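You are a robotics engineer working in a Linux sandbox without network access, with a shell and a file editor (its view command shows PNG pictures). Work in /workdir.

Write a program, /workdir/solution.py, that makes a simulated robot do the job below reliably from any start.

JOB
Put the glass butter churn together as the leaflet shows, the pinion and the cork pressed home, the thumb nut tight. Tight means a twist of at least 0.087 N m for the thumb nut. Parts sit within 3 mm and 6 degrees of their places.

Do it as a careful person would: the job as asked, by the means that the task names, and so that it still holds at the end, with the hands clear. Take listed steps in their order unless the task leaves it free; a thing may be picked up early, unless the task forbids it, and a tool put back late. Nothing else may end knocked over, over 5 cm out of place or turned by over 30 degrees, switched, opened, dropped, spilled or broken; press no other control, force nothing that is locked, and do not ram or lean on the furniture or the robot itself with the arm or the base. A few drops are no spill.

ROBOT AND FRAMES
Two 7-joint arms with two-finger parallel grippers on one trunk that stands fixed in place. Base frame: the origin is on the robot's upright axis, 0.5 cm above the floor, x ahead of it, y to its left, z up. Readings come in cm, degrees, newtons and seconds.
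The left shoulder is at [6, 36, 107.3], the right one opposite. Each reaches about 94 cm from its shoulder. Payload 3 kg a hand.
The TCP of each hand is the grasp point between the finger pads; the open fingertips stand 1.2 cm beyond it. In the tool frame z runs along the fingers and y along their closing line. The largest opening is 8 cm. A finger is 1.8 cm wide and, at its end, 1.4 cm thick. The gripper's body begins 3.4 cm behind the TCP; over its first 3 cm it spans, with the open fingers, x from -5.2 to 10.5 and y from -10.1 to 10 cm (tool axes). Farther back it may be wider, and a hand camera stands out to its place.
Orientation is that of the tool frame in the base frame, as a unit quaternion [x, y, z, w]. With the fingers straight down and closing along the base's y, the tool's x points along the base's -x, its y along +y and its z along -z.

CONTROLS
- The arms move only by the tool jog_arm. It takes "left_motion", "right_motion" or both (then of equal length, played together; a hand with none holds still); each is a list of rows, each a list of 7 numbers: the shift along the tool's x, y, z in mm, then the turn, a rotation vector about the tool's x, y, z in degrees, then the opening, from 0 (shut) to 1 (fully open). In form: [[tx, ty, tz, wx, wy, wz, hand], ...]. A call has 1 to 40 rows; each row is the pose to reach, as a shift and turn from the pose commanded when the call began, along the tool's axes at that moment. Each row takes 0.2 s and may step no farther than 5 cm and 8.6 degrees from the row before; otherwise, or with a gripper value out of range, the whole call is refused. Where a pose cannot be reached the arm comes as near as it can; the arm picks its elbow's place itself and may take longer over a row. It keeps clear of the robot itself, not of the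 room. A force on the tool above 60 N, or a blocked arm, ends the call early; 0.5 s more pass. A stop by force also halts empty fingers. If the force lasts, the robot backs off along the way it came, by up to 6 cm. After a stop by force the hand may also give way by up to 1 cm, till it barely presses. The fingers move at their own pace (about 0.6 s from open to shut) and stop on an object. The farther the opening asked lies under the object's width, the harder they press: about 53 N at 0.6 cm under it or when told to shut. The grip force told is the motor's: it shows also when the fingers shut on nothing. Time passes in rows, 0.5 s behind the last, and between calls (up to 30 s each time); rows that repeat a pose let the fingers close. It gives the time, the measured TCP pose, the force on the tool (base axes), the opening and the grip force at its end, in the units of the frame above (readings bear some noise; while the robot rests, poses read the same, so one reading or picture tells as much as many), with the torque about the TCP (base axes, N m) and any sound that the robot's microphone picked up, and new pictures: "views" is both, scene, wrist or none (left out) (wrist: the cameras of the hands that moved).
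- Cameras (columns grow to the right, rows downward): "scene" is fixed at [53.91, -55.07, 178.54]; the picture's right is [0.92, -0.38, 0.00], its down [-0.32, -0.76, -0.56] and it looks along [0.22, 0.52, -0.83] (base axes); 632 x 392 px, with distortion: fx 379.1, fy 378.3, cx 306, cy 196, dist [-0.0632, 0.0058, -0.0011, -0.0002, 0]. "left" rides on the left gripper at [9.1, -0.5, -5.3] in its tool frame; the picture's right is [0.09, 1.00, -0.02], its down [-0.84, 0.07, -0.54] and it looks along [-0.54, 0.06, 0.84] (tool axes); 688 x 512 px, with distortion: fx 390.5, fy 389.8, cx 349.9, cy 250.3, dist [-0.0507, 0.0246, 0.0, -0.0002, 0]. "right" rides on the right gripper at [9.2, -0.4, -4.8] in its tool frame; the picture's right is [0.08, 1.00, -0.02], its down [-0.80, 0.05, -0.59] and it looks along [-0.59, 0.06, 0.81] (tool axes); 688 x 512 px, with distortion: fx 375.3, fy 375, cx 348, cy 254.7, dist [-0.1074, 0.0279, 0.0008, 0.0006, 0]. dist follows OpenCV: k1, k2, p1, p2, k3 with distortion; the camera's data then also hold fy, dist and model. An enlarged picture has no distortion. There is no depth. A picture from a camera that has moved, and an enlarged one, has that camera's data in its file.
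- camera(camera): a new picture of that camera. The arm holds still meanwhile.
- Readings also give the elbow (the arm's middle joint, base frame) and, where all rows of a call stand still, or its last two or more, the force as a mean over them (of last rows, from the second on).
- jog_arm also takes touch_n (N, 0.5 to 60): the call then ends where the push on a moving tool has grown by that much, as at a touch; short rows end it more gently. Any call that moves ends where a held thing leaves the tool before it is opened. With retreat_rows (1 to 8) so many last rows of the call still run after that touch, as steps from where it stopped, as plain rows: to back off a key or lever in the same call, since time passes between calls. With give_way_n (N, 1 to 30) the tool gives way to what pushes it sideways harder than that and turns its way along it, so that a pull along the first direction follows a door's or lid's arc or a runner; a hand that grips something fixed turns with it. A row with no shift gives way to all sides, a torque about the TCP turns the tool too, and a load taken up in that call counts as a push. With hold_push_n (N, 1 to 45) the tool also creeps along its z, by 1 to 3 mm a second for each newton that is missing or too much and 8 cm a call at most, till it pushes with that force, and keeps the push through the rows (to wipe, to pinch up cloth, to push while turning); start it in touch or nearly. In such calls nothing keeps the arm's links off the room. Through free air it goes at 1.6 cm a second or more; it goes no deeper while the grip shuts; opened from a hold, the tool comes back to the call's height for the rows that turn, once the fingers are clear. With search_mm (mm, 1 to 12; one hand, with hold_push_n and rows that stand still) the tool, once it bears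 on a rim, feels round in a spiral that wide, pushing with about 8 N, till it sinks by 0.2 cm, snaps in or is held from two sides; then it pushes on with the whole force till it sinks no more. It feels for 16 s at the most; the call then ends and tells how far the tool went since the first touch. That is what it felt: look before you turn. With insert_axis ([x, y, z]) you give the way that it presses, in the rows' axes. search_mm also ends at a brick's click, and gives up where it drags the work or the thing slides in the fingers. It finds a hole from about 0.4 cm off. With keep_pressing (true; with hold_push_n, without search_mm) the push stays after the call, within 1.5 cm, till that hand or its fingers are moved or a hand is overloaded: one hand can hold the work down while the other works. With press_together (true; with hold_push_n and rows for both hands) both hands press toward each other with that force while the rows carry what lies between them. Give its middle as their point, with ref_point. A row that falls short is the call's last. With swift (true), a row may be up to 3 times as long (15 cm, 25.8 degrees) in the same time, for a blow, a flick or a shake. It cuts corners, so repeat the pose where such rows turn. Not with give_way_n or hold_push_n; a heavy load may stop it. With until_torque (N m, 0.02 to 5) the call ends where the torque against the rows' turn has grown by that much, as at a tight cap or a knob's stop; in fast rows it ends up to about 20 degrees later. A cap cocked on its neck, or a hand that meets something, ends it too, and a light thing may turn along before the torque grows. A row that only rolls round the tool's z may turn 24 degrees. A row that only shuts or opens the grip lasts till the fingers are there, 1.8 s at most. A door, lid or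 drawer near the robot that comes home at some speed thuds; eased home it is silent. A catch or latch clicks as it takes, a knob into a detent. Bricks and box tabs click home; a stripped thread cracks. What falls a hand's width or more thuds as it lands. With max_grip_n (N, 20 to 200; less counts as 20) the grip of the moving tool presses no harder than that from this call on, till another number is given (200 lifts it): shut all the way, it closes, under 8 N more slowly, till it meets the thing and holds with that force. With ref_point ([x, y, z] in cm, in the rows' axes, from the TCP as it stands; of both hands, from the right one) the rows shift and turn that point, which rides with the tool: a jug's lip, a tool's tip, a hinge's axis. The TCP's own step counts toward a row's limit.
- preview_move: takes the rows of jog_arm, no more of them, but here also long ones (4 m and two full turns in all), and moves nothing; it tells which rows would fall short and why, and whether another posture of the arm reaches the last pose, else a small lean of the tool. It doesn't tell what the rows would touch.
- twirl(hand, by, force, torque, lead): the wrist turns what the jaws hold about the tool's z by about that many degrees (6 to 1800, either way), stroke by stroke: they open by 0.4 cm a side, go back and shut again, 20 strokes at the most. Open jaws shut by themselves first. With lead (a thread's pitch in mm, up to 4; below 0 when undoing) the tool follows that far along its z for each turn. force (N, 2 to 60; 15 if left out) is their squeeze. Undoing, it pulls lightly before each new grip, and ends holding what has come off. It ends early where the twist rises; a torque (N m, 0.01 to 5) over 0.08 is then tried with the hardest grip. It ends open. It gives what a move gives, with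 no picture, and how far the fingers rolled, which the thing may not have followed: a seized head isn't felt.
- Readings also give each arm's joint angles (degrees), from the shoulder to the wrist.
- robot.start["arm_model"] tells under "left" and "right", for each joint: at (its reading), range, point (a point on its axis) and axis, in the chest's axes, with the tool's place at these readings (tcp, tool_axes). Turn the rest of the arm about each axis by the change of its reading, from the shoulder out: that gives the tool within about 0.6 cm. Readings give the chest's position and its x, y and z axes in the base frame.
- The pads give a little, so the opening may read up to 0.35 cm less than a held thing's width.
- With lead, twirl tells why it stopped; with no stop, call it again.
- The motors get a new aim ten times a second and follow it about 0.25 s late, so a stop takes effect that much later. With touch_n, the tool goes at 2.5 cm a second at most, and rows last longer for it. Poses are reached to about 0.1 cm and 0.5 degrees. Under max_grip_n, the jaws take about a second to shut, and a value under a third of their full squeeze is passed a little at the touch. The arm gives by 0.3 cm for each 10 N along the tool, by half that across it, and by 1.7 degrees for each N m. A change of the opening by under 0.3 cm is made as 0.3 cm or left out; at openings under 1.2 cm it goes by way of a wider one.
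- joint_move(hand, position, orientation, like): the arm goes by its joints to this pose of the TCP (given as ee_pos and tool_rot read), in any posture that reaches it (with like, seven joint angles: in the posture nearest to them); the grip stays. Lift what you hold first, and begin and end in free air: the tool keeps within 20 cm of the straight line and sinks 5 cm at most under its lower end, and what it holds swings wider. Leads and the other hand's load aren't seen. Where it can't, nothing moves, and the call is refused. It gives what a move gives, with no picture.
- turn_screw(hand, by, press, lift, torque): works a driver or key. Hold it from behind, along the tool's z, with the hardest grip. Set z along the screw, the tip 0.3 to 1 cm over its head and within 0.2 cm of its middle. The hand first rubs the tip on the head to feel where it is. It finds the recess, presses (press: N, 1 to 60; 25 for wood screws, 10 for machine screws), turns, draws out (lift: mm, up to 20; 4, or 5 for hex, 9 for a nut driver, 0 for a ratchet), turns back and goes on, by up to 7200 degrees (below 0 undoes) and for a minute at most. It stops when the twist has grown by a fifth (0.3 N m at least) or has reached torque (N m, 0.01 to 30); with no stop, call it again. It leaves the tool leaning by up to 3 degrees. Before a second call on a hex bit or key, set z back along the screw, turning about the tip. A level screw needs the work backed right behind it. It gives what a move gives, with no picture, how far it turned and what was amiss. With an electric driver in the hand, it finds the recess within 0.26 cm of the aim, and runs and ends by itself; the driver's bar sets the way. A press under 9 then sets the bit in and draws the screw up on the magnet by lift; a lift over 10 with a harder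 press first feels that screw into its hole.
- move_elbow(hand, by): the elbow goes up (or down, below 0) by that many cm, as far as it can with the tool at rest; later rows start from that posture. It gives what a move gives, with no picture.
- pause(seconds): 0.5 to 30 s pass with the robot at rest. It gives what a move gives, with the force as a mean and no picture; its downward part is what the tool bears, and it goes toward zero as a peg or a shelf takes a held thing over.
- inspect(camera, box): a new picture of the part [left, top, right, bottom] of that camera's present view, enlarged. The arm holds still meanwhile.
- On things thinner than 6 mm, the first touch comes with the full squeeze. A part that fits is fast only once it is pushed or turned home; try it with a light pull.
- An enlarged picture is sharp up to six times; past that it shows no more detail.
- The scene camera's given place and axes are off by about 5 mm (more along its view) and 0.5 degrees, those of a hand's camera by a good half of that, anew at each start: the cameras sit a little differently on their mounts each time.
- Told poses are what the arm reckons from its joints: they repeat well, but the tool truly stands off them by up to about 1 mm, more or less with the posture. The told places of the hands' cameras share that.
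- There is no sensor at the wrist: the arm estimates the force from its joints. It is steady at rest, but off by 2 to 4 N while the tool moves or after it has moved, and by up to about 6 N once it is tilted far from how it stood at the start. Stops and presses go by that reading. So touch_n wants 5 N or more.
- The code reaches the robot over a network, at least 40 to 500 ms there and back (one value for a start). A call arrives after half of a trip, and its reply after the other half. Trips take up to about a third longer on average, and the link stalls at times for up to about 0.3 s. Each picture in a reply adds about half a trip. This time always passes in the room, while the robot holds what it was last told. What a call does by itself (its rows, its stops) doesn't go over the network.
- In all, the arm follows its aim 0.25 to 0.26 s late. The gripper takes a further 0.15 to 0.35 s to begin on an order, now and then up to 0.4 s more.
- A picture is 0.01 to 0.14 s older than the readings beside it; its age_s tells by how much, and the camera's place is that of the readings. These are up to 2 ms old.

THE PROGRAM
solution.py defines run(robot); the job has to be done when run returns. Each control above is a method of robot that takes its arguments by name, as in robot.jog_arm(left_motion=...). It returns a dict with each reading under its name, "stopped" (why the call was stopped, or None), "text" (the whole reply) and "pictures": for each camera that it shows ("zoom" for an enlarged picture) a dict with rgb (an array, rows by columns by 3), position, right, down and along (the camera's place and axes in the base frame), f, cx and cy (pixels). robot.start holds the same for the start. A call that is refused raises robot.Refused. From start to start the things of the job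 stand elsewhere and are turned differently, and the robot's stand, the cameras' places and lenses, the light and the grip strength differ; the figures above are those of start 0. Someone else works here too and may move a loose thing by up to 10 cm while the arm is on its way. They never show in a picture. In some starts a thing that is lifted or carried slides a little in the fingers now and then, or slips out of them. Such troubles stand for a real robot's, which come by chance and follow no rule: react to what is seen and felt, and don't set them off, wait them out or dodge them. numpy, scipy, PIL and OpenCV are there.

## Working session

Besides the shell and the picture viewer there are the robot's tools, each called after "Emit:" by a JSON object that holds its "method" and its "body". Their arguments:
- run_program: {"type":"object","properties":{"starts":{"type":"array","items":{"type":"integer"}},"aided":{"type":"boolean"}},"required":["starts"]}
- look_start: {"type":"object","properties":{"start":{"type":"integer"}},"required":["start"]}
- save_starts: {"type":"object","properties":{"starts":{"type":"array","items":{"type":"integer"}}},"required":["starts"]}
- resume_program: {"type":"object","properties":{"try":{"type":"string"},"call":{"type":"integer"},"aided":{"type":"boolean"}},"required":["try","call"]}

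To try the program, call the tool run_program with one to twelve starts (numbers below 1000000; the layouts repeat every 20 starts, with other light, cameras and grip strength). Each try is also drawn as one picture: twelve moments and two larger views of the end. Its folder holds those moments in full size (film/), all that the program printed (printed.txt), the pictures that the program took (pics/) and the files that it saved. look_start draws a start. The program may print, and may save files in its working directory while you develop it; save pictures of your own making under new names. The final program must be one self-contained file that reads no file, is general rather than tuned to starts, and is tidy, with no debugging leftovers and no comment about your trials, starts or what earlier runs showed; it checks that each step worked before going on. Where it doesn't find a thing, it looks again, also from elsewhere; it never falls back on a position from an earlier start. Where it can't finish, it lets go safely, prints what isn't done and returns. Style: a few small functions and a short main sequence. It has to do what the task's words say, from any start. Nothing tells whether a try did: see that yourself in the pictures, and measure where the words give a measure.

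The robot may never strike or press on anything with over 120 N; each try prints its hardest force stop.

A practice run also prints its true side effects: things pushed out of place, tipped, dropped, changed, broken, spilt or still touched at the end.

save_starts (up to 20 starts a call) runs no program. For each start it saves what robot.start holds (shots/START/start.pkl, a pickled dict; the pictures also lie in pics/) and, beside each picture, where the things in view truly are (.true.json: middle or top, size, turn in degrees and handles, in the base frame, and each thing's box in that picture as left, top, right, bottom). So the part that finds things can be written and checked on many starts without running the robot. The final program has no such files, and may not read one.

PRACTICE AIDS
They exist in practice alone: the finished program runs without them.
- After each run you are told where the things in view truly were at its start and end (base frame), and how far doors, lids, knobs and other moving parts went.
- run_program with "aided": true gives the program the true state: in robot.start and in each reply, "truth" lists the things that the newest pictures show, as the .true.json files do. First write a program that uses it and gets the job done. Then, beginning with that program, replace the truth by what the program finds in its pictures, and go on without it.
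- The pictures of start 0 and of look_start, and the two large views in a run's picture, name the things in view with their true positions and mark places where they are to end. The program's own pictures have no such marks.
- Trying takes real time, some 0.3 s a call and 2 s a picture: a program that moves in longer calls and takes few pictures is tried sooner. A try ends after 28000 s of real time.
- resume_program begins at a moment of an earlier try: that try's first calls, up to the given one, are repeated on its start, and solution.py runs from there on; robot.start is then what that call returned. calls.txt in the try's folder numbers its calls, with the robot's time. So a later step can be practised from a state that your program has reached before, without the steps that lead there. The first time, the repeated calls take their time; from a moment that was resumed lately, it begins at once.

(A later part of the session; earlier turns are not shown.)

```bash
cd /workdir && cat src/10_things.py src/30_hand.py
```

```text
"""Put the glass butter churn together: paddle, lid, pinion, crank wheel, washer, thumb nut, cork.

Lengths are in cm and angles in degrees. Things are found by fitting edge models to the hand cameras'
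pictures; the kit's size and the counter's height are measured anew at every start.
"""
from dataclasses import dataclass, field, replace
from functools import lru_cache

import cv2
import numpy as np
from scipy.spatial.transform import Rotation

UP = np.array([0.0, 0.0, 1.0])


class Trouble(Exception):
    """A step did not work, perhaps because a thing is missing, and can be tried again."""

    def __init__(self, message, missing=None):
        super().__init__(message)
        self.missing = missing


class Impasse(Exception):
    """The job cannot go on."""


# ---------------------------------------------------------------- geometry

def norm(vectors):
    return np.linalg.norm(vectors, axis=-1)


def wrap(angle, period=360):
    return (angle + period / 2) % period - period / 2


def bearing(vector):
    return np.degrees(np.arctan2(vector[1], vector[0]))


def level(angle):
    """Horizontal unit vectors at these bearings."""
    angle = np.radians(angle)
    return np.stack([np.cos(angle), np.sin(angle), 0 * angle], axis=-1)


def at_height(point, z):
    return np.array([point[0], point[1], z])


def turn(rotvec):
    return Rotation.from_rotvec(rotvec, degrees=True).as_matrix()


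def turn_vector(matrix):
    return Rotation.from_matrix(matrix).as_rotvec(degrees=True)


def attitude(heading, lean):
    """Tool axes: fingers closing level, leaning from straight down toward the heading, camera ahead."""
    return turn(UP * heading) @ turn([0, -lean, 0]) @ np.diag([1.0, -1.0, -1.0])


# ---------------------------------------------------------------- the kit

@dataclass
class Shape:
    """A thing at its nominal size, upright on its foot."""
    drums: tuple = ()   # solid cylinders: (radius, bottom, top, x of the axis)
    rings: tuple = ()   # further circular edges: (radius, height, x of the axis)
    wires: tuple = ()   # further straight edges: (end, end)
    rods: tuple = ()    # rounded straight edges: (end, end, radius)
    cores: tuple = ()   # cylinders that hide what is behind them, but show no edges
    slabs: tuple = ()   # boxes that do the same: (corner, corner)
    bulk: tuple = ()    # further cylinders that a hand has to keep out of
    colour: str = ""
    patch: tuple = (0, 0)   # where the colour shows: (radius, height)
    yaws: tuple = (0,)  # turns about its axis that change its outline
    turns: tuple = ()   # turns that only move its stud or handle
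    fallen: tuple = ()  # other ways in which it comes to rest: (tilt, height of its foot over the ground)
    plain: str = ""     # a simpler shape to find it by at first
    least_share: float = 0.6   # of its outline, that a picture has to show


def gear_wires(teeth, root, tip):
    corners = [level(360 * (tooth + part) / teeth) * radius + UP * 0.89 for tooth in range(teeth)
               for part, radius in ((0, root), (0.17, tip), (0.45, tip), (0.62, root))]
    return tuple(zip(corners, corners[1:] + corners[:1]))


def blade_rods():
    corners = np.array([(0.5, 0, 8.3), (3.3, 0, 8.3), (3.3, 0, 3.2), (0.5, 0, 3.2)])
    return tuple((*corners[i:i + 2] @ turn(UP * angle), 0.3) for i in range(3) for angle in (0, 90, 180, 270))


def pad_wires():
    tip = ((0.85, 4.2, 1.03), (0.85, 5.15, 1.03))
    return tuple(np.array(edge) * [1, side, 1] for edge in (*PAD_SEAMS, tip) for side in (-1, 1))


PAD_SEAMS = (((0.9, 4.93, -0.45), (0.9, 4.93, 0.9)), ((0.75, 4.81, -0.555), (-0.7, 4.81, -0.555)))
BLADES = (((-3.3, -0.298, 3.2), (3.3, 0.298, 8.3)), ((-0.298, -3.3, 3.2), (0.298, 3.3, 8.3)))
STUD, CORK_HOLE, HANDLE, LID_TOP = 4.31, -3.0, 2.64, 13.8
SHAPES = {
    "pads": Shape(wires=pad_wires()),
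    "jar": Shape(rings=((4.9, 12.2, 0), (5.4, 13, 0), (5.35, 0.6, 0), (1.2, 3.2, 0), (0.9, 3.2, 0), (0.44, 2.5, 0)),
                 bulk=((5.8, 0, 13.16, 0),), least_share=0.48),
    "paddle": Shape(drums=((0.4, 0.35, 16.04, 0),), rings=((0.2, 16.4, 0),), rods=blade_rods(), slabs=BLADES,
                    bulk=((3.7, 3, 8.5, 0), (0.4, 0, 16.4, 0)), colour="wood", patch=(0.55, 7.5),
                    yaws=range(0, 90, 4), fallen=((90, 2.63),), plain="blades", least_share=0.65),
    "blades": Shape(rods=blade_rods(), slabs=BLADES, yaws=range(0, 90, 3)),
    "lid": Shape(drums=((5.7, 0, 1.35, 0), (1.205, 1.5, 3.12, 0), (0.9, 1.5, 3.12, STUD), (0.4, 3.12, 5.56, STUD)),
                 rings=((0.465, 3.12, 0), (0.728, 1.5, CORK_HOLE), (0.29, 5.78, STUD)), bulk=((0.4, 3, 5.8, STUD),),
                 colour="teal", patch=(5.0, 1.5), turns=range(0, 360, 3), plain="rim"),
    "rim": Shape(drums=((5.7, 0, 1.35, 0), (1.205, 1.5, 3.12, 0))),
    "hole": Shape(rings=((0.728, 0, 0),), least_share=0.75),
    "stud": Shape(drums=((0.4, -1.0, -0.22, 0),), rings=((0.29, 0, 0),)),
    "pinion": Shape(drums=((0.752, 0.92, 1.83, 0),), rings=((0.443, 1.83, 0),), wires=gear_wires(12, 0.925, 1.235),
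                    cores=((1.08, 0, 0.89, 0),), bulk=((1.24, 0, 0.9, 0),), colour="brass", patch=(0.65, 1.83),
                    yaws=range(0, 30, 5)),
    "wheel": Shape(drums=((0.9, 0.87, 1.31, 0), (0.3, 0.87, 3.5, HANDLE), (0.555, 3.95, 4.25, HANDLE),
                          (0.614, 5.69, 5.99, HANDLE)), rings=((0.445, 1.31, 0), (0.3, 6.47, HANDLE)),
                   wires=gear_wires(35, 2.975, 3.295), rods=(((HANDLE, 0, 4.3), (HANDLE, 0, 5.6), 0.585),),
                   cores=((3.15, 0, 0.87, 0), (0.57, 4.3, 5.7, HANDLE)), bulk=((3.3, 0, 0.9, 0), (0.62, 3.5, 6.5, HANDLE)),
                   colour="red", patch=(2.4, 0.87), yaws=range(0, 10, 2), turns=tuple(np.arange(35) * 360 / 35),
                   least_share=0.45),
    "washer": Shape(drums=((1.05, 0, 0.3, 0),), rings=((0.432, 0.3, 0),), colour="steel", patch=(0.75, 0.3),
                    least_share=0.72),
    "nut": Shape(drums=((1.3, 0.25, 1.55, 0),), rings=((1.25, 1.7, 0),), bulk=((1.3, 0, 1.72, 0),),
                 colour="brass", patch=(0.6, 1.72), least_share=0.72),
    "cork": Shape(drums=((1.095, 0.6, 1.95, 0), (0.7, 0.2, 0.6, 0)), rings=((0.895, 2.23, 0), (0.52, 0, 0)),
                  cores=((0.89, 1.9, 2.23, 0), (0.51, 0, 0.25, 0)), bulk=((1.1, 0, 2.23, 0),),
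                  colour="wood", patch=(0.6, 1.6), fallen=((90, 1.1), (180, 2.23))),
}


@dataclass
class Thing:
    """A shape, stretched to the kit's size, at a pose. `share` is how much of its outline showed when it was seen."""
    name: str
    foot: np.ndarray
    scale: np.ndarray
    axes: np.ndarray = field(default_factory=lambda: np.eye(3))
    share: float = 0.0

    @property
    def shape(self):
        return SHAPES[self.name]

    @property
    def found(self):
        return self.share > self.shape.least_share

    @property
    def certain(self):
        return self.share > min(self.shape.least_share + 0.2, 0.85)

    @property
    def yaw(self):
        return bearing(self.axes[:, 0])

    @property
    def tilt(self):
        return np.degrees(np.arccos(np.clip(self.axes[2, 2], -1, 1)))

    @property
    def middle(self):
        return self.world(UP * self.shape.patch[1])

    def world(self, points):
        return self.foot + (np.asarray(points) * self.scale) @ self.axes.T

    def local(self, points):
        return (points - self.foot) @ self.axes / self.scale

    def nudged(self, step):
        """After a shift (3 numbers), a turn (3) and a relative growth in width and height (2)."""
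        return Thing(self.name, self.foot + step[:3], self.scale * (1 + step[[6, 6, 7]]), turn(step[3:6]) @ self.axes)

    def swung(self, rotvec, pivot):
        """After a turn about a point."""
        return replace(self, foot=pivot + turn(rotvec) @ (self.foot - pivot), axes=turn(rotvec) @ self.axes)

    def spun(self, yaws):
        """After each of these turns about its own axis."""
        return [replace(self, axes=self.axes @ turn(UP * yaw)) for yaw in yaws]

    def aspects(self):
        """In each turn about the vertical that changes its outline."""
        if 45 < self.tilt < 135:
            return [self.swung(UP * yaw, self.middle) for yaw in range(0, 360, 4 if self.shape.plain else 15)]
        return self.spun(self.shape.yaws)

    def cylinders(self):
        """Upright cylinders that hold the thing: rows of x, y, top, radius."""
        lift = UP * np.sin(np.radians(self.tilt)) * self.scale[0]
        return np.array([[*(self.world([x, 0, z]) + lift * radius), radius * self.scale[0]]
                         for radius, *ends, x in self.shape.drums + self.shape.bulk for z in ends[int(self.tilt < 45):]])

    def hull(self):
        """Points all round the thing."""
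        return self.world(np.vstack([level(np.arange(0, 360, 30)) * radius + [x, 0, z]
                                     for radius, *ends, x in self.shape.drums + self.shape.bulk for z in ends]))


@dataclass
class Step:
    """How a part is taken and where it goes. Heights on the part and on its base are nominal."""
    side: str           # the hand that fits it
    rest: float         # the height of its foot over the counter as it is laid out
    grip: tuple         # x of the gripped axis, and the height that the fingertips come down to
    width: float        # the width there
    squeeze: float      # newtons
    base: str           # what it goes on
    seat: tuple         # x and height of its foot on the base
    entry: float        # the height on the base at which it has to be threaded on
    guide: str          # the thing by which that place is found
    mark: str = ""      # the shape that shows right at that place
    proud: float = 0.6  # how far above its seat it may come to a stop in the fingers
    pressed: bool = False


STEPS = {
    "paddle": Step("left", 1.0, (0, 14.0), 0.8, 40, "jar", (0, 1.0), 3.25, "jar"),
    "lid": Step("left", 1.0, (0, 1.75), 2.4, 60, "jar", (0, 12.3), 17.4, "paddle"),
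    "pinion": Step("right", 1.0, (0, 0.3), 2.0, 60, "lid", (0, 3.25), 5.25, "lid", "", 0.9, pressed=True),
    "wheel": Step("right", 2.0, (HANDLE, 3.9), 1.2, 50, "lid", (STUD, 3.12), 5.78, "lid", "stud"),
    "washer": Step("right", 2.0, (0, -0.65), 2.1, 30, "lid", (STUD, 4.43), 5.78, "wheel", "stud", 1.0),
    "nut": Step("right", 1.0, (0, 0.3), 2.55, 40, "lid", (STUD, 5.48), 5.78, "wheel", "stud"),
    "cork": Step("right", 1.2, (0, 0.98), 2.2, 60, "lid", (CORK_HOLE, 0.9), 1.5, "pinion", "hole", 1.0, pressed=True),
}
STANDS = {"paddle": (1.8, 3.5), "wheel": (2.1, 2.0), "washer": (0.7, 2.0), "cork": (2.0, 1.8)}   # radius, height


def grip_point(part, lean):
    """Where the TCP goes to take a part."""
    step = STEPS[part.name]
    depth = 1.1 * np.cos(np.radians(lean)) + 0.9 * abs(np.sin(np.radians(lean)))
    if part.tilt > 45:
        point = part.world(UP * (step.grip[1] + 1.15))
        return at_height(point, max(point[2], part.hull()[:, 2].min() + depth + 0.1))
    return part.world([step.grip[0], 0, step.grip[1] + depth / part.scale[2]])
# ---------------------------------------------------------------- a hand and its camera

@lru_cache
def gripper_points(opening):
    """Points that fill the fingers, the gripper, its camera and the wrist, in the tool frame."""
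    y = opening / 2
    blocks = (((-0.9, 0.9), (y, y + 1.4), (-0.6, 1.1)), ((-1.1, 1.1), (y + 0.3, y + 2), (-1.9, -1)),
              ((-1.1, 1.1), (y + 0.3, y + 2.6), (-3.4, -2.3)), ((-2, 2), (0, 10.3), (-4, -3.4)),
              ((-2.8, 2.8), (0, 10.3), (-9, -5)), ((-5.2, -3.2), (0, 1.6), (-8, -4)),
              ((3.5, 6.5), (0, 2), (-6, -5)), ((7.2, 10.8), (0, 2.4), (-5, -3.4)), ((-4.5, 4.5), (0, 4.5), (-14, -10)))
    grids = [np.meshgrid(*(np.linspace(a, b, int(b - a) + 2) for a, b in block)) for block in blocks]
    half = np.vstack([np.reshape(grid, (3, -1)).T for grid in grids])
    return np.vstack([half, half * [1, -1, 1]])


POSTURE = [-110, 45, 115, 130, -55, 55, -145]   # elbow out, and every joint far from the ends of its range


class Hand:
    """One arm. It keeps the last readings (tcp, axes, gap) and the pose it was sent to (aim, heading, lean)."""

    def __init__(self, robot, side):
        self.robot, self.side, self.snaps = robot, side, 0
        self.outward = 1 if side == "left" else -1
        self.shoulder = np.add(robot.start["chest position"], [6, 36 * self.outward, 0])
        self.read(robot.start)
        self.heading, self.opening = 180 * self.outward, min(self.gap, 8)
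        self.accept_pose()
        self.camera_turn, self.camera_shift = np.eye(3), np.zeros(3)
        self.lens = self.look()
        self.hold = self.origin = None

    def read(self, reply):
        self.reply = reply
        self.tcp = np.array(reply[self.side + "_ee_pos"], float)
        self.axes = Rotation.from_quat(reply[self.side + "_tool_rot"]).as_matrix()
        self.gap = reply[self.side + "_finger_gap"]
        self.snaps += any(line.startswith("heard") and "snap" in line for line in reply["text"].splitlines())

    def accept_pose(self):
        """Takes the measured pose as the commanded one."""
        self.aim, self.aim_axes = self.tcp, self.axes
        self.heading += wrap(bearing(self.axes[:, 1]) + 90 - self.heading)
        self.lean = np.degrees(np.arcsin(self.axes[2, 0]))

    def facing(self, point):
        return bearing(point - self.shoulder)

    def spare_reach(self, point, heading, lean):
        """How much farther the wrist could be from the shoulder at this pose."""
        along = attitude(heading, lean)[:, 2]
        wrist = point - 20.7 * along - self.shoulder
        return 71.9 - np.hypot(wrist @ along, norm(np.cross(wrist, along)) - 8.8)

    def headings(self, point, lean):
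        """The headings that the wrist can take over a point."""
        return self.facing(point) + self.outward * (np.arange(-40, 76, 5) if lean > 10 else np.arange(-55, 246, 5))

    @property
    def held(self):
        """The thing in the fingers, in the base frame (`hold` has it in the tool's)."""
        return self.hold and replace(self.hold, foot=self.tcp + self.axes @ self.hold.foot,
                                     axes=self.axes @ self.hold.axes)

    @held.setter
    def held(self, thing):
        self.hold = thing and replace(thing, foot=(thing.foot - self.tcp) @ self.axes, axes=self.axes.T @ thing.axes)

    @property
    def righting_lean(self):
        """The lean at which the held part stands upright."""
        return np.degrees(np.arctan2(self.hold.axes[0, 2], -self.hold.axes[2, 2]))

    def row(self, point, axes, opening):
        shift, spin = (point - self.aim) @ self.aim_axes * 10, turn_vector(self.aim_axes.T @ axes)
        return [float(value) for value in (*shift, *spin, opening / 8)]

    def jog(self, rows, **options):
        self.read(self.robot.jog_arm(**{self.side + "_motion": rows}, **options))
        return self.reply["stopped"]

    def move(self, point, heading=None, lean=None, step=3.0, **options):
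        """Moves on a straight line, `step` cm a row. Gives the reason if it was stopped on the way."""
        start = np.array([*self.aim, self.heading, self.lean])
        goal = np.array([*point, self.heading if heading is None else heading, self.lean if lean is None else lean])
        count = max(norm((goal - start)[:3]) / step, norm((goal - start)[3:]) / 7.5, 1)
        stations = np.linspace(start, goal, int(np.ceil(count)) + 1)[1:]
        for leg in np.array_split(stations, len(stations) // 40 + 1):
            stopped = self.jog([self.row(at[:3], attitude(*at[3:]), self.opening) for at in leg], **options)
            if stopped:
                self.heading = min(leg, key=lambda at: norm(at[:3] - self.tcp)
                                   + norm(turn_vector(self.axes.T @ attitude(*at[3:]))))[3]
                self.accept_pose()
                return stopped
            self.aim, (self.heading, self.lean) = leg[-1, :3], leg[-1, 3:]
            self.aim_axes = attitude(self.heading, self.lean)
        if not options and norm(self.aim - self.tcp) > 0.5:
            self.accept_pose()
        return None

    def rest_at(self, point):
        """Goes to a point in free air and takes an easy posture there."""
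        orientation = Rotation.from_matrix(attitude(0, 35)).as_quat().tolist()
        try:
            self.read(self.robot.joint_move(hand=self.side, position=point.tolist(), orientation=orientation,
                                            like=POSTURE))
            self.heading = 0
            self.accept_pose()
        except self.robot.Refused:
            self.move(point, 0, 35)

    def settle(self, within):
        """Works off the error that the joints' friction leaves at the TCP, or at the foot of what is held."""
        offset = self.hold.foot if self.hold else np.zeros(3)
        for _ in range(6):
            error = self.aim - self.tcp + (self.aim_axes - self.axes) @ offset
            skew = turn_vector(self.aim_axes @ self.axes.T)
            if norm(skew) > 5 or norm(error) > 0.8:
                self.accept_pose()
                raise Trouble(f"the {self.side} hand does not get to its place")
            if norm(skew) > 0.8:
                self.jog([self.row(2 * self.aim - self.tcp, turn(skew) @ self.aim_axes, self.opening)])
            elif norm(error * [1, 1, 0.4]) > within:
                self.jog([self.row(self.aim + 0.8 * error, self.aim_axes, self.opening)])
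            else:
                return

    def grip(self, opening, **options):
        self.opening = min(opening, 8)
        self.jog([self.row(self.aim, self.aim_axes, self.opening)] * 2, **options)

    def press(self, force, dwell=7, spin=0):
        """Presses straight down for `dwell` rows and turns by `spin` under that force. The push stays on."""
        angles = np.r_[np.zeros(dwell), np.linspace(0, spin, int(abs(spin) / 7) + 2)[1:]]
        stopped = self.jog([self.row(self.aim, turn(UP * angle) @ self.aim_axes, self.opening) for angle in angles],
                           hold_push_n=force, insert_axis=(-UP @ self.aim_axes).tolist())
        self.heading += spin
        self.aim_axes = turn(UP * spin) @ self.aim_axes
        if stopped:
            self.accept_pose()

    def loosen(self, opening):
        """Opens the fingers, which ends any push on what they held."""
        self.grip(opening)
        self.accept_pose()

    def look(self):
        return View(self.robot.camera(camera=self.side)["pictures"][self.side], self)

    def zoom(self, points, margin):
        """An enlarged picture of these points and a margin around them."""
        lens = self.lens
        points = lens.tcp + (points - self.tcp) @ self.axes @ lens.tool.T
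        pixels, margin = lens.project(points), margin * lens.density(points.mean(0))
        low, high = np.clip([pixels.min(0) - margin, pixels.max(0) + margin], 0, lens.size)
        half = lens.size / 2 * np.clip(max((high - low) / lens.size), 1 / 6, 0.99)
        middle = np.clip((low + high) / 2, half, lens.size - half)
        box = [int(edge) for edge in (*(middle - half), *(middle + half))]
        return View(self.robot.inspect(camera=self.side, box=box)["pictures"]["zoom"], self)

    def calibrate(self):
        """Corrects the camera's told place by where it sees the open finger pads."""
        self.grip(8)
        pads = Thing("pads", self.tcp, np.ones(3), self.axes)
        views = [self.zoom(pads.world([[0.4, 4.8 * side, 0]]), 2) for side in (-1, 1)]
        seen = fit(views, place_pads(views, pads), freedom(0.5, 0.5, 0.1, 0.3), reach=12)
        if seen.certain:
            self.camera_turn, self.camera_shift = seen.axes.T @ self.axes, (self.tcp - seen.foot) @ seen.axes
            self.lens = self.look()
        return seen.certain
```

```bash
cd /workdir && cat src/20_vision.py; cat dev/log.py dev/drop.py dev/sum.sh dev/f.sh dev/build.py
```

```text
# ---------------------------------------------------------------- seeing

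# Ranges of log(red / green) and log(blue / green), less those of the surroundings.
COLOURS = {
    "teal": ((-1.5, -0.18), (-0.3, 0.5)),
    "red": ((0.38, 3.0), (-0.45, 0.8)),
    "brass": ((0.04, 0.6), (-4.0, -0.38)),
    "wood": ((0.08, 0.42), (-0.65, -0.04)),
    "steel": ((-0.25, -0.025), (0.05, 0.45)),
}


def sample(image, pixels):
    """The image's values at these pixels; zero outside it."""
    flat = pixels.reshape(-1, 2).astype(np.float32)
    grid = np.pad(flat, ((0, -len(flat) % 1024), (0, 0))).reshape(-1, 1024, 2)
    values = cv2.remap(image, grid, None, cv2.INTER_LINEAR).reshape(-1, *image.shape[2:])
    return values[:len(flat)].reshape(pixels.shape[:-1] + image.shape[2:])


class View:
    """A hand camera's picture, with the camera's place corrected as the hand has found it to be."""

    def __init__(self, picture, hand):
        self.rgb = np.asarray(picture["rgb"], np.float32)
        self.size = np.array(self.rgb.shape[1::-1])
        self.focal = np.array([picture["f"], picture.get("fy", picture["f"])])
        self.middle = np.array([picture["cx"], picture["cy"]])
        self.dist = np.array(picture.get("dist", np.zeros(5)), float)
        self.tcp, self.tool, self.gap = hand.tcp, hand.axes, hand.gap
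        told = np.column_stack([picture[key] for key in ("right", "down", "along")])
        twist = hand.axes @ hand.camera_turn @ hand.axes.T
        self.eye = hand.tcp + twist @ (picture["position"] - hand.tcp) + hand.axes @ hand.camera_shift
        self.axes = twist @ told
        self.smooth = cv2.GaussianBlur(self.rgb, (0, 0), 1.0)

    def project(self, points):
        seen = (points - self.eye) @ self.axes
        flat = seen[..., :2] / np.maximum(seen[..., 2:], 0.1)
        square = np.minimum((flat ** 2).sum(-1, keepdims=True), 2)
        return self.middle + self.focal * flat * (1 + square * (self.dist[0] + square * self.dist[1]))

    def ray(self, pixel):
        flat = ((np.asarray(pixel) - self.middle) / self.focal).reshape(1, 1, 2)
        ray = self.axes @ np.append(cv2.undistortPoints(flat, np.eye(3), self.dist), 1)
        return ray / norm(ray)

    def density(self, point):
        """Pixels per cm at a point."""
        return self.focal[0] / max((point - self.eye) @ self.axes[:, 2], 3)

    def shows(self, points, border=3):
        pixels = self.project(points)
        return np.all((pixels > border) & (pixels < self.size - 1 - border), axis=-1)

    def mask(self, colour, window):
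        """Where a colour stands out from the `window` pixels around it."""
        logs = np.log(self.smooth + 6)
        hue = logs - logs[..., [1]]
        small = np.clip(128 + 100 * hue[4::8, 4::8], 0, 255).astype(np.uint8)
        half = int(np.clip(window / 16, 3, 40))
        around = cv2.medianBlur(np.pad(small, ((half, half), (half, half), (0, 0)), "reflect"), 2 * half + 1)
        hue -= (cv2.resize(around[half:-half, half:-half], tuple(self.size)) - 127.5) / 100
        low, high = np.transpose(COLOURS[colour])
        return np.all((hue[..., ::2] > low) & (hue[..., ::2] < high), axis=-1).astype(np.float32)

    @lru_cache(maxsize=4)
    def grain(self, blur):
        """Each pixel's edge direction as a vector of the doubled angle, up to 1 long at a clear edge."""
        image = cv2.GaussianBlur(self.rgb, (0, 0), blur)
        dy, dx = np.gradient(image * blur, axis=(0, 1))
        xx, yy, xy = (dx * dx).sum(-1), (dy * dy).sum(-1), (dx * dy).sum(-1)
        return (np.dstack([xx - yy, 2 * xy]) / (xx + yy + 12)[..., None]).astype(np.float32)


def meets_box(starts, ways, box):
    """Which rays pass through a box."""
    times = (np.array(box)[:, None] - starts) / (ways + 1e-9)
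    return np.maximum(times.min(0).max(1), 0) < times.max(0).min(1)


def behind_thing(points, eye, thing):
    """Which points a thing hides from the eye."""
    start = thing.local(points)
    way = thing.local(eye) - start
    hidden = np.zeros(len(points), bool)
    for box in thing.shape.slabs:
        hidden |= meets_box(start, way, box)
    for radius, bottom, top, x in thing.shape.drums + thing.shape.cores:
        enter, leave = np.sort((np.array([[bottom + 0.02], [top - 0.02]]) - start[:, 2]) / way[:, 2], 0).clip(0)
        off = start[:, :2] - [x, 0]
        nearest = np.clip(-(off * way[:, :2]).sum(1) / (norm(way[:, :2]) ** 2 + 1e-9), enter, leave)
        hidden |= (enter < leave) & (norm(off + nearest[:, None] * way[:, :2]) < radius - 0.004)
    return hidden


def behind_fingers(points, view):
    starts, ways = (points - view.tcp) @ view.tool, (view.eye - points) @ view.tool
    boxes = np.array([((-1.05, -0.06, -1.3), (1.0, 1.45, 1.3)), ((-1.2, 0.5, -4), (1.25, 2.5, -0.5))])
    return np.any([meets_box(starts, ways, (box + [0, view.gap / 2, 0]) * [1, side, 1])
                   for box in boxes for side in (-1, 1)], axis=0)


def edge_points(shape, eye, spacing, most):
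    """Points on a shape's edges as the eye would see them, and the edges' directions there."""
    circles, wires, points, ways = list(shape.rings), list(shape.wires), [], []
    for radius, bottom, top, x in shape.drums:
        circles += [(radius, top, x), (radius, bottom, x)]
        off = eye[:2] - [x, 0]
        if norm(off) > 1.5 * radius:
            spread = np.degrees(np.arccos(radius / norm(off)))
            sides = level(bearing(off) + np.array([-spread, spread])) * radius + [x, 0, 0]
            wires += [(side + UP * bottom, side + UP * top) for side in sides]
    for start, end, radius in shape.rods:
        across = np.cross(eye - start, eye - end)
        wires += [np.array([start, end]) + side * across / norm(across) for side in (-radius, radius)]
    for radius, z, x in circles:
        angles = np.linspace(0, 360, int(np.clip(6.3 * radius / spacing, 12, most)), endpoint=False)
        points.append(level(angles) * radius + [x, 0, z])
        ways.append(level(angles + 90))
    starts, ends = np.reshape(wires, (-1, 2, 3)).transpose(1, 0, 2)
    counts = np.ceil(norm(np.cross(ends - starts, eye - ends)) / norm(eye - ends) / spacing - 0.3)
    wire, place = np.nonzero(np.arange(counts.max(initial=0)) < counts[:, None])
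    spans = (ends - starts)[wire]
    points.append(starts[wire] + ((place + 0.5) / counts[wire])[:, None] * spans)
    return np.vstack(points), np.vstack(ways + [spans / norm(spans)[:, None]])


def outline(thing, view, spacing, others=(), most=120):
    """A thing's unhidden edge points, in its own frame, and the edges' normals in the picture."""
    points, ways = edge_points(thing.shape, thing.local(view.eye), spacing, most)
    world = thing.world(points)
    hidden = behind_fingers(world, view) & (thing.name != "pads")
    for body in (thing, *others):
        hidden |= behind_thing(world, view.eye, body)
    along = (view.project(thing.world(points + 0.01 * ways)) - view.project(world))[~hidden]
    return points[~hidden], along[:, ::-1] * [1, -1] / (norm(along)[:, None] + 1e-9)


def agreement(edges, normals):
    nx, ny = normals.T
    return edges[..., 0] * (nx * nx - ny * ny) + edges[..., 1] * 2 * nx * ny


def edge_match(view, grain, thing, shifts, others):
    """How many of the thing's edge points agree with the picture after each of these shifts, and out of how many."""
    points, normals = outline(thing, view, 0.25, others, most=24)
    if len(points) < 8:
        return np.zeros(len(shifts)), 8
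    edges = sample(grain, view.project(thing.world(points) + shifts[:, None]))
    return agreement(edges, normals).sum(1), len(points)


def colour_match(view, thing, shifts):
    """How much of the thing's colour shows where it should after each of these shifts."""
    if not thing.shape.colour:
        return np.ones(len(shifts))
    radius, z = thing.shape.patch
    patch = thing.world(level(np.arange(0, 360, 30)) * radius + UP * z)
    mask = view.mask(thing.shape.colour, 6 * thing.cylinders()[:, 3].max() * view.density(thing.foot))
    return sample(mask, view.project(patch + shifts[:, None])).mean(1)


def search(view, guesses, radius, step, count=1, others=(), plane=np.eye(3)[:2]):
    """The best matches among some guesses, each shifted over a grid in a plane. The matches lie some way apart."""
    ticks = np.arange(-round(radius / step), round(radius / step) + 1) * step
    shifts = np.stack(np.meshgrid(ticks, ticks), -1).reshape(-1, 2) @ plane
    shifts = shifts[norm(shifts) < radius + step / 2]
    colours = colour_match(view, guesses[0], shifts) if radius > 3 else np.zeros(len(shifts))
    likely = np.argsort(-colours)[:2000 if len(guesses) > 1 else None]
    shifts, grain = shifts[likely], view.grain(max(0.7, round(0.4 * step * view.density(guesses[0].foot), 1)))
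    agreeing, totals = zip(*(edge_match(view, grain, guess, shifts, others) for guess in guesses))
    scores = 0.4 * colours[likely] + np.array(agreeing) / np.mean(totals)
    found = []
    for _ in range(count):
        best, place = np.unravel_index(scores.argmax(), scores.shape)
        found.append(replace(guesses[best], foot=guesses[best].foot + shifts[place]))
        scores[:, norm(shifts - shifts[place]) < 0.3 + radius / 16] = -9
    return found


def nearest_edges(view, pixels, normals, reach):
    """For each pixel, how far along its normal the picture's edge lies, and how clear that is (0 to 1)."""
    offsets = np.arange(-reach - 2, reach + 2.1, 0.5)
    profile = sample(view.smooth, pixels[:, None] + offsets[:, None] * normals[:, None])
    slope, offsets = norm(profile[:, 4:] - profile[:, :-4]) / 2, offsets[3:-3]
    before, here, after = slope[:, :-2], slope[:, 1:-1], slope[:, 2:]
    merit = np.sqrt(here) * (here >= before) * (here > after) * np.exp(-0.7 * (offsets / reach) ** 2)
    best = (np.arange(len(pixels)), merit.argmax(1))
    fraction = (after - before)[best] / np.maximum(2 * (2 * here - before - after)[best], 1e-6)
    clear = (merit[best] > 0) * here[best] ** 2 / (here[best] ** 2 + 4)
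    return offsets[best[1]] + 0.5 * np.clip(fraction, -0.5, 0.5), clear


def shown_outline(view, thing, border, others):
    """The part of a thing's outline that lies in the picture, with its pixels."""
    points, normals = outline(thing, view, 5 / view.density(thing.foot), others)
    shown = view.shows(thing.world(points), border)
    return points[shown], normals[shown], view.project(thing.world(points[shown]))


def edge_errors(view, thing, reach, others):
    """The distances from a thing's edges to the picture's, how clear those are, and how a nudge moves them."""
    points, normals, pixels = shown_outline(view, thing, reach + 3, others)
    if len(points) < 8:
        return np.zeros(1), np.zeros(1), np.zeros((1, 8))
    slopes = [((view.project(thing.nudged(step).world(points)) - pixels) * normals).sum(1) * 1e3
              for step in np.eye(8) / 1e3]
    return *nearest_edges(view, pixels, normals, reach), np.column_stack(slopes)


def evidence(view, thing, others=()):
    """The share of a thing's outline that the picture shows."""
    reach = np.round(2 * max(1.3, 0.03 * view.density(thing.foot))) / 2 + 0.5
    points, normals, pixels = shown_outline(view, thing, reach + 3, others)
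    if len(points) < 8:
        return 0
    distance, clear = nearest_edges(view, pixels, normals, reach)
    edges = sample(view.grain(1.3), pixels + distance[:, None] * normals)
    return np.mean((clear > 0.4) & (agreement(edges, normals) > 0.6 * norm(edges)))


def freedom(place=1.0, height=0.05, tilt=0.0, yaw=10.0, width=0.0, tallness=0.0):
    """How far a fit may take each of a thing's numbers from the guess."""
    return np.array([place, place, height, tilt, tilt, yaw, width, tallness]) + 1e-6


def fit(views, guess, spread, others=(), reach=8):
    """Pulls a thing's edges onto those in the pictures."""
    step = np.zeros(8)
    for reach in np.ceil(np.geomspace(reach, 1.9, 6)):
        errors = [edge_errors(view, guess.nudged(step), reach, others) for view in views]
        distance, clear, slopes = map(np.concatenate, zip(*errors))
        change = np.zeros(8)
        for tolerance in reach * np.array([1, 0.5, 0.35, 0.3]):
            weights = 0.3 * clear / (1 + ((distance - slopes @ change) / tolerance) ** 2) ** 2
            normal = (slopes.T * weights) @ slopes + np.diag(spread ** -2)
            change = np.linalg.solve(normal, (slopes.T * weights) @ distance - step / spread ** 2)
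        step += change
    seen = guess.nudged(step)
    return replace(seen, share=np.mean([evidence(view, seen, others) for view in views]))


def best_of(fits):
    return max(fits, key=lambda thing: thing.share)


def place_pads(views, pads):
    """Shifts the finger pads to where the pictures go from their black to the fingers' white."""
    ticks = np.arange(-1.4, 1.41, 0.08)
    shifts = np.stack(np.meshgrid(ticks, ticks, ticks), -1).reshape(-1, 1, 3)
    score = -0.05 * norm(shifts[:, 0]) ** 2
    for view, side in zip(views, (-1, 1)):
        seams = np.vstack([np.linspace(*seam, 8) for seam in PAD_SEAMS]) * [1, side, 1]
        light = np.log(view.smooth.mean(-1) + 30)
        inner, outer = (pads.world(seams + [0, side * off, 0]) + shifts for off in (-0.07, 0.07))
        contrast = sample(light, view.project(outer)) - sample(light, view.project(inner))
        score += np.where(view.shows(inner) & view.shows(outer), np.minimum(contrast, 0.5), 0.25).mean(1)
    return replace(pads, foot=pads.foot + shifts[score.argmax(), 0])


def refine(view, rough, name, spread, others):
    """Fits a thing from the place of its plain shape."""
    reach = np.clip(0.15 * view.density(rough.foot), 5, 14)
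    if SHAPES[name].turns:
        rough = replace(fit([view], rough, spread, others, reach), name=name)
        rough = search(view, rough.spun(rough.shape.turns), 0, 0.25, others=others)[0]
    if rough.name == "blades":   # the paddle can lean in its socket, which the blades hardly show
        leaning = [replace(rough, name=name).swung([x, y, 0], rough.world([0, 0, 6]))
                   for x in range(-5, 6) for y in range(-5, 6) if x * x + y * y < 27]
        rough = search(view, leaning, 0.3, 0.1, others=others)[0]
    return fit([view], rough, spread, others, reach)


def recognise(view, guess, slack, spread, others=()):
    """Finds a thing up to `slack` away from a guess, at any turn about the vertical, and fits it."""
    plain, fits = guess, []
    if guess.tilt < 45:
        plain = replace(guess, name=guess.shape.plain or guess.name, axes=turn(UP * guess.yaw))
    for rough in search(view, plain.aspects(), slack, np.clip(slack / 12, 0.05, 0.12), 3, others):
        fits.append(refine(view, rough, guess.name, spread, others))
        if fits[-1].certain:
            break
    return best_of(fits)


def likely_places(view, poses):
    """Where in a wide picture a thing may be, in one of these poses. The likeliest place comes first."""
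    fits = []
    for pose in poses:
        for guess in search(view, replace(pose, foot=at_height(view.eye, pose.foot[2])).aspects(), 28, 0.25, count=3):
            in_view = view.shows(guess.hull()) & ~behind_fingers(guess.hull(), view)
            if in_view.mean() > 0.6 and colour_match(view, guess, np.zeros((1, 3)))[0] > 0.2:
                fits.append(fit([view], guess, freedom(0.3), reach=4))
    return sorted(fits, key=lambda thing: -thing.share)


def rough_lid(views):
    """The lid's place and size, from its patch of colour in two or more pictures."""
    sights = []
    for view in views:
        mask = cv2.morphologyEx(view.mask("teal", 600).astype(np.uint8), cv2.MORPH_OPEN, np.ones((5, 5)))
        outlines = cv2.findContours(mask, cv2.RETR_EXTERNAL, cv2.CHAIN_APPROX_NONE)[0]
        discs = [(cv2.contourArea(cv2.convexHull(line)), *cv2.minEnclosingCircle(line)) for line in outlines]
        discs = [(area, middle) for area, middle, radius in discs if radius > 25 and area > 2.4 * radius ** 2]
        if discs:
            area, middle = max(discs)
            sights.append((view, np.eye(3) - np.outer(view.ray(middle), view.ray(middle)), np.sqrt(area / np.pi)))
    if len(sights) < 2:
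        return None
    top = np.linalg.solve(sum(across for _, across, _ in sights), sum(across @ view.eye for view, across, _ in sights))
    width = np.median([radius / view.density(top) for view, _, radius in sights]) / 5.7
    return Thing("lid", top - UP * 1.2, np.array([width, width, 1])) if 0.7 < width < 1.35 else None
# ---- dev: logging
import time as _time
FITS=[]; DEPTH=[0]; CLOCK=[0,None]
LOG=open('log.txt','w'); _print=print
def say(*a): _print(f'{CLOCK[0]:4.0f} #{CLOCK[1].n}'+' '*DEPTH[0],*a,file=LOG,flush=True)
def print(*a): say('PRINT',*a)
def _fmt(x):
    if isinstance(x,Thing):
        s=f'{x.name}{x.foot} y{x.yaw:.0f} t{x.tilt:.1f}'
        if x.name in TRUTH and 'jar' in TRUTH and x.tilt>45: s+=f' ERR{x.world(UP*(8.2 if x.name=="paddle" else 1.115))-TRUTH[x.name]["centre"]} t{TRUTH[x.name]["tilt"]}'
        elif x.name in TRUTH and 'jar' in TRUTH: t=true_thing(x.name); s+=f' ERR{x.foot-t.foot} y{wrap(x.yaw-t.yaw):.0f} t{TRUTH[x.name]["tilt"]}'
        return s
    if isinstance(x,(float,np.floating)): return f'{x:.2f}'
    if isinstance(x,(tuple,list)): return ' '.join(_fmt(y) for y in x)
    if isinstance(x,View): return f'v{x.index}'
    if isinstance(x,(Bench,Hand)) or x is None or isinstance(x,np.ndarray) and x.size>3: return ''
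    return str(x)
def _trace(owner,name,enter=False,extra=None):
    f=owner[name] if isinstance(owner,dict) else getattr(owner,name)
    def g(*a,**k):
        if enter: say('>',name,_fmt(a)); DEPTH[0]+=1
        try: r=f(*a,**k)
        finally: DEPTH[0]-=enter
        if not enter: say(name,_fmt(r),extra(*a,**k) if extra else '')
        return r
    owner.__setitem__(name,g) if isinstance(owner,dict) else setattr(owner,name,g)
_fit=fit
def fit(views,guess,spread,others=(),reach=8):
    t=_fit(views,guess,spread,others,reach); q=t.share; FITS.append(([v.index for v in views],dict(vars(t)),q,[dict(vars(o)) for o in others],dict(vars(guess)))); return t
def _best(): return f'q{max(f[2] for f in FITS if f[0]==FITS[-1][0]):.2f} v{FITS[-1][0]}'
_jog=Hand.jog
def _j(self,rows,**k):
    r=_jog(self,rows,**k); CLOCK[0]=self.reply['time']; heard=[l for l in self.reply['text'].split('\n') if l.startswith('heard')]+[l[-70:] for l in self.reply['text'].split('\n') if 'out of reach' in l]
    if r or heard or k.get('hold_push_n',0)>14: say('  jog',k.keys()-{'insert_axis'},str(r).replace('the force on the tool changed by as much as was asked','touch').replace('stopped in ','').split(';')[0][:110],*heard,self.tcp,'f',self.reply[self.side+'_wrist_force'],'gap',self.gap)
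    return r
Hand.jog=_j
G=globals()
for n in ('install','turn_round','pick','thread_on','screw_nut','recover','put_down','lay_ready'):
    if n in G: _trace(G,n,True)
for n in ('plan','fallen_grip','lower','rough_lid','press_home','behold_churn'): _trace(G,n)
_trace(G,'is_seated',extra=lambda b,p:f'SEAT {p.name} {p.foot-seat_of(b,p.name).foot} {p.tilt:.1f}' if norm(p.foot-seat_of(b,p.name).foot)<3 else '')
_trace(G,'churn_swing',extra=lambda b,h:f"screwed {b.screwed:.0f} tw {h.reply[h.side+'_wrist_torque'][2] if h.side+'_wrist_torque' in h.reply else ''} gap {h.gap}")
_trace(Hand,'rest_at',extra=lambda h,p:f"{h.tcp} {h.reply[h.side+'_joint angles']} {h.reply['stopped']}")
_ti=Trouble.__init__
def _t(s,m,missing=None): _ti(s,m,missing); say('PRINT trouble:',m[:90])
Trouble.__init__=_t
_recognise=recognise; RECOG=[]
def recognise(view,guess,slack,spread,others=()):
    r=_recognise(view,guess,slack,spread,others); RECOG.append((view.index,dict(vars(guess)),slack,spread,[dict(vars(o)) for o in others],dict(vars(r)),r.share)); return r
_trace(G,'find_entry',extra=lambda b,h,n,*a:(_best(),true_thing(STEPS[n].base).world([STEPS[n].seat[0],0,STEPS[n].entry]) if TRUTH else ''))
_trace(G,'check_hold',extra=lambda h,*a:f'{_fmt(h.held)} {_best()} gap {h.gap} in hand {h.hold.foot}')
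_trace(Bench,'glance',extra=lambda b,h,g,*a:f'({g[0].name} {_best()[:5]})'+(f' true {TRUTH[g[0].name]["centre"]} t{TRUTH[g[0].name]["tilt"]}' if float(_best()[1:5])<.6 and g[0].name in TRUTH else '')); _trace(Bench,'examine'); _trace(Bench,'scan',True)
_trace(Bench,'take_measure',extra=lambda b,p:f'{b.counter:.2f} {b.scale*100}'+(f' true {true_thing("jar").foot[2]} {true_thing("jar").scale*100}' if 'jar' in TRUTH else ''))
_settle=Hand.settle
def _s(h,w):
    n=CLOCK[1].n; _settle(h,w)
    if w<.1: say('settle',w,CLOCK[1].n-n)
Hand.settle=_s
_trace(Hand,'calibrate',extra=lambda h:(h.camera_shift,_best()))
def _pack(o):
    if isinstance(o,(Bench,Hand,Thing,View)): return ('@',type(o).__name__,{k:_pack(v) for k,v in vars(o).items() if k not in('robot','reply','rgb','smooth','origin')})
    if isinstance(o,dict): return {k:_pack(v) for k,v in o.items()}
    if isinstance(o,np.ndarray): return ('@','arr',o.tolist())
    return o.item() if isinstance(o,np.generic) else o
def _unpack(o):
    if isinstance(o,tuple) and o[:1]==('@',):
        if o[1]=='arr': return np.array(o[2])
        x=object.__new__(G[o[1]]); vars(x).update(_unpack(o[2])); return x
    return {k:_unpack(v) for k,v in o.items()} if isinstance(o,dict) else o
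_perform=perform
def perform(bench,name):
    open('states.txt','a').write(repr((name,CLOCK[1].n,_pack(bench),TRUTH))+'\n'); return _perform(bench,name)
STATE=None
def _resume(robot):
    name,robot.n,b,T=STATE; TRUTH.update(T); bench=_unpack(b)
    for h in bench.hands.values(): h.robot=robot; h.reply=robot.start
    bench.working=bench.hands[bench.working.side]
    for n in ORDER[ORDER.index(name):][:STEPCOUNT]: perform(bench,n)
    bench.park(bench.working)
def _final():
    j=true_thing('jar'); l=true_thing('lid'); o=[]
    for n,s in STEPS.items():
        b=j if s.base=='jar' else l; t=true_thing(n); d=t.foot-b.world([s.seat[0],0,NUT_HOME if n=='nut' else s.seat[1]])
        o.append(f"{n[:3]} {norm(d[:2]):.1f}/{d[2]:+.1f}/{TRUTH[n]['tilt']}")
    say('FINAL',*o)
_run=run
def run(robot):
    CLOCK[1]=robot=Spy(robot); t0=_time.process_time()
    try: (_resume if STATE else _run)(robot)
    except Exception as e:
        import traceback; say('CRASH',repr(e),[f.name for f in traceback.extract_tb(e.__traceback__) if f.name!='g']); _print('CRASH',repr(e))
    finally:
        if TRUTH: robot.camera(camera='scene'); _final()
        say('END cpu',round(_time.process_time()-t0),'pics',len(REC)); pickle.dump(REC,open('rec.pkl','wb')); pickle.dump(FITS,open('fits.pkl','wb')); pickle.dump(RECOG,open('recog.pkl','wb'))
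# dev only: lay a part down in odd ways, to practise the recovery
import random
DROPS={'paddle':1,'cork':1}
_thread_on=thread_on
def thread_on(bench,hand,name,heading):
    if DROPS.get(name):
        DROPS[name]-=1; home=hand.origin[0]; random.seed(int(home.foot[0]*100))
        if name=='cork':
            p=bench.homes['pinion'].foot+np.array([random.uniform(0,6),random.uniform(-3,1),random.uniform(5,8)])
            bench.travel(hand,p,hand.facing(p)-random.uniform(-30,220),-25)
        else:
            p=home.foot+np.array([random.uniform(0,5),random.uniform(7,10),16])
            bench.travel(hand,p,hand.facing(p)+random.uniform(-30,220),10)
        hand.grip(3.5); hand.grip(0); hand.robot.pause(seconds=3); say('PRINT test drop')
        raise Trouble('dropped')
    _thread_on(bench,hand,name,heading)
ORDER=("survey","paddle","lid","pinion","wheel","washer","nut","cork")
for r in runs/$1*; do echo "== ${r#runs/} $(grep END $r/log.txt | tr -s ' ') $(grep -o 'FINAL.*' $r/log.txt)"; grep -E 'PRINT|CRASH|left the tool|crack|thud' $r/log.txt | tr -s ' ' | cut -c1-130 | head -${2:-5}; done
# f.sh RUN from to n [exclude]
sed -n "/$2/,/$3/p" runs/$1/log.txt | grep -v " plan ${5:+\|$5}" | sed 's/ in hand/ ih/; s/(right hand): //; s/(left hand): //; s/  */ /g; s/\[ /[/g; s/array//; s/ t0 / /' | head -$4 | cut -c1-${W:-135}; echo
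"""python3 dev/build.py [extra files...] : concatenate src/*.py (+ dev add-ons) into solution.py"""
import sys,glob
files=sorted(glob.glob('/workdir/src/*.py'))+sys.argv[1:]
s='\n\n'.join(open(f).read() for f in files)
compile(s,'solution.py','exec'); open('/workdir/solution.py','w').write(s); print(len(s.split('\n')),'lines')
```

```bash
cd /workdir && bash dev/sum.sh 039 8
```

```text
== 039_start90  418 #331 END cpu 64 pics 121 FINAL pad 0.0/-0.0/0 lid 0.1/-0.0/0 pin 0.1/-0.1/0 whe 0.1/+0.0/0 was 33.9/-16.3/58 nut 33.9/-16.3/0 cor 15.4/-12.2/0
 65 #57 PRINT test drop
 65 #57 PRINT trouble: dropped
 329 #247 PRINT trouble: the washer has swung in the fingers
 353 #264 PRINT trouble: the washer has swung in the fingers
 368 #274 PRINT trouble: the washer is not where it was
 413 #328 PRINT Stopped, because could not find the washer. Not done: washer, nut, cork.
== 039_start91  692 #448 END cpu 126 pics 141 FINAL pad 0.1/+0.0/0 lid 0.2/+0.0/0 pin 0.1/-0.1/0 whe 0.1/-0.0/0 was 0.0/-0.0/0 nut 0.0/+0.8/0 cor 0.1/-0.1/0
 73 #59 PRINT test drop
 73 #59 PRINT trouble: dropped
 178 #110 PRINT trouble: the paddle is not where it was
 217 #125 PRINT trouble: the paddle is not where it was
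 560 #363 PRINT test drop
 560 #363 PRINT trouble: dropped
== 039_start93  166 #113 END cpu 30 pics 43 FINAL pad 46.8/-3.1/90 lid 21.5/-10.2/0 pin 40.1/-2.9/0 whe 44.6/-1.9/0 was 53.4/-3.1/0 nut 52.6/-4.3/0 cor 40.3/-0.6/0
 71 #71 PRINT test drop
 71 #71 PRINT trouble: dropped
 106 #85 PRINT trouble: the left hand did not arrive: out of reach
 116 #90 PRINT trouble: the left hand did not arrive: out of reach
 128 #95 PRINT trouble: the left hand did not arrive: out of reach
 140 #100 PRINT trouble: the left hand did not arrive: out of reach
 151 #105 PRINT trouble: the left hand did not arrive: out of reach
 162 #110 PRINT trouble: the left hand did not arrive: out of reach
== 039_start94  630 #443 END cpu 94 pics 128 FINAL pad 0.1/-0.0/0 lid 0.2/-0.0/0 pin 0.1/-0.1/0 whe 0.0/-0.0/0 was 0.0/-0.0/0 nut 0.0/+0.7/0 cor 18.4/-11.6/60
 62 #56 PRINT test drop
 62 #56 PRINT trouble: dropped
 496 #372 PRINT test drop
 496 #372 PRINT trouble: dropped
 541 #403 PRINT trouble: the cork is not where it was
 565 #420 PRINT trouble: the right hand did not arrive: out of reach
 580 #425 PRINT trouble: the right hand did not arrive: out of reach
 595 #430 PRINT trouble: the right hand did not arrive: out of reach
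```

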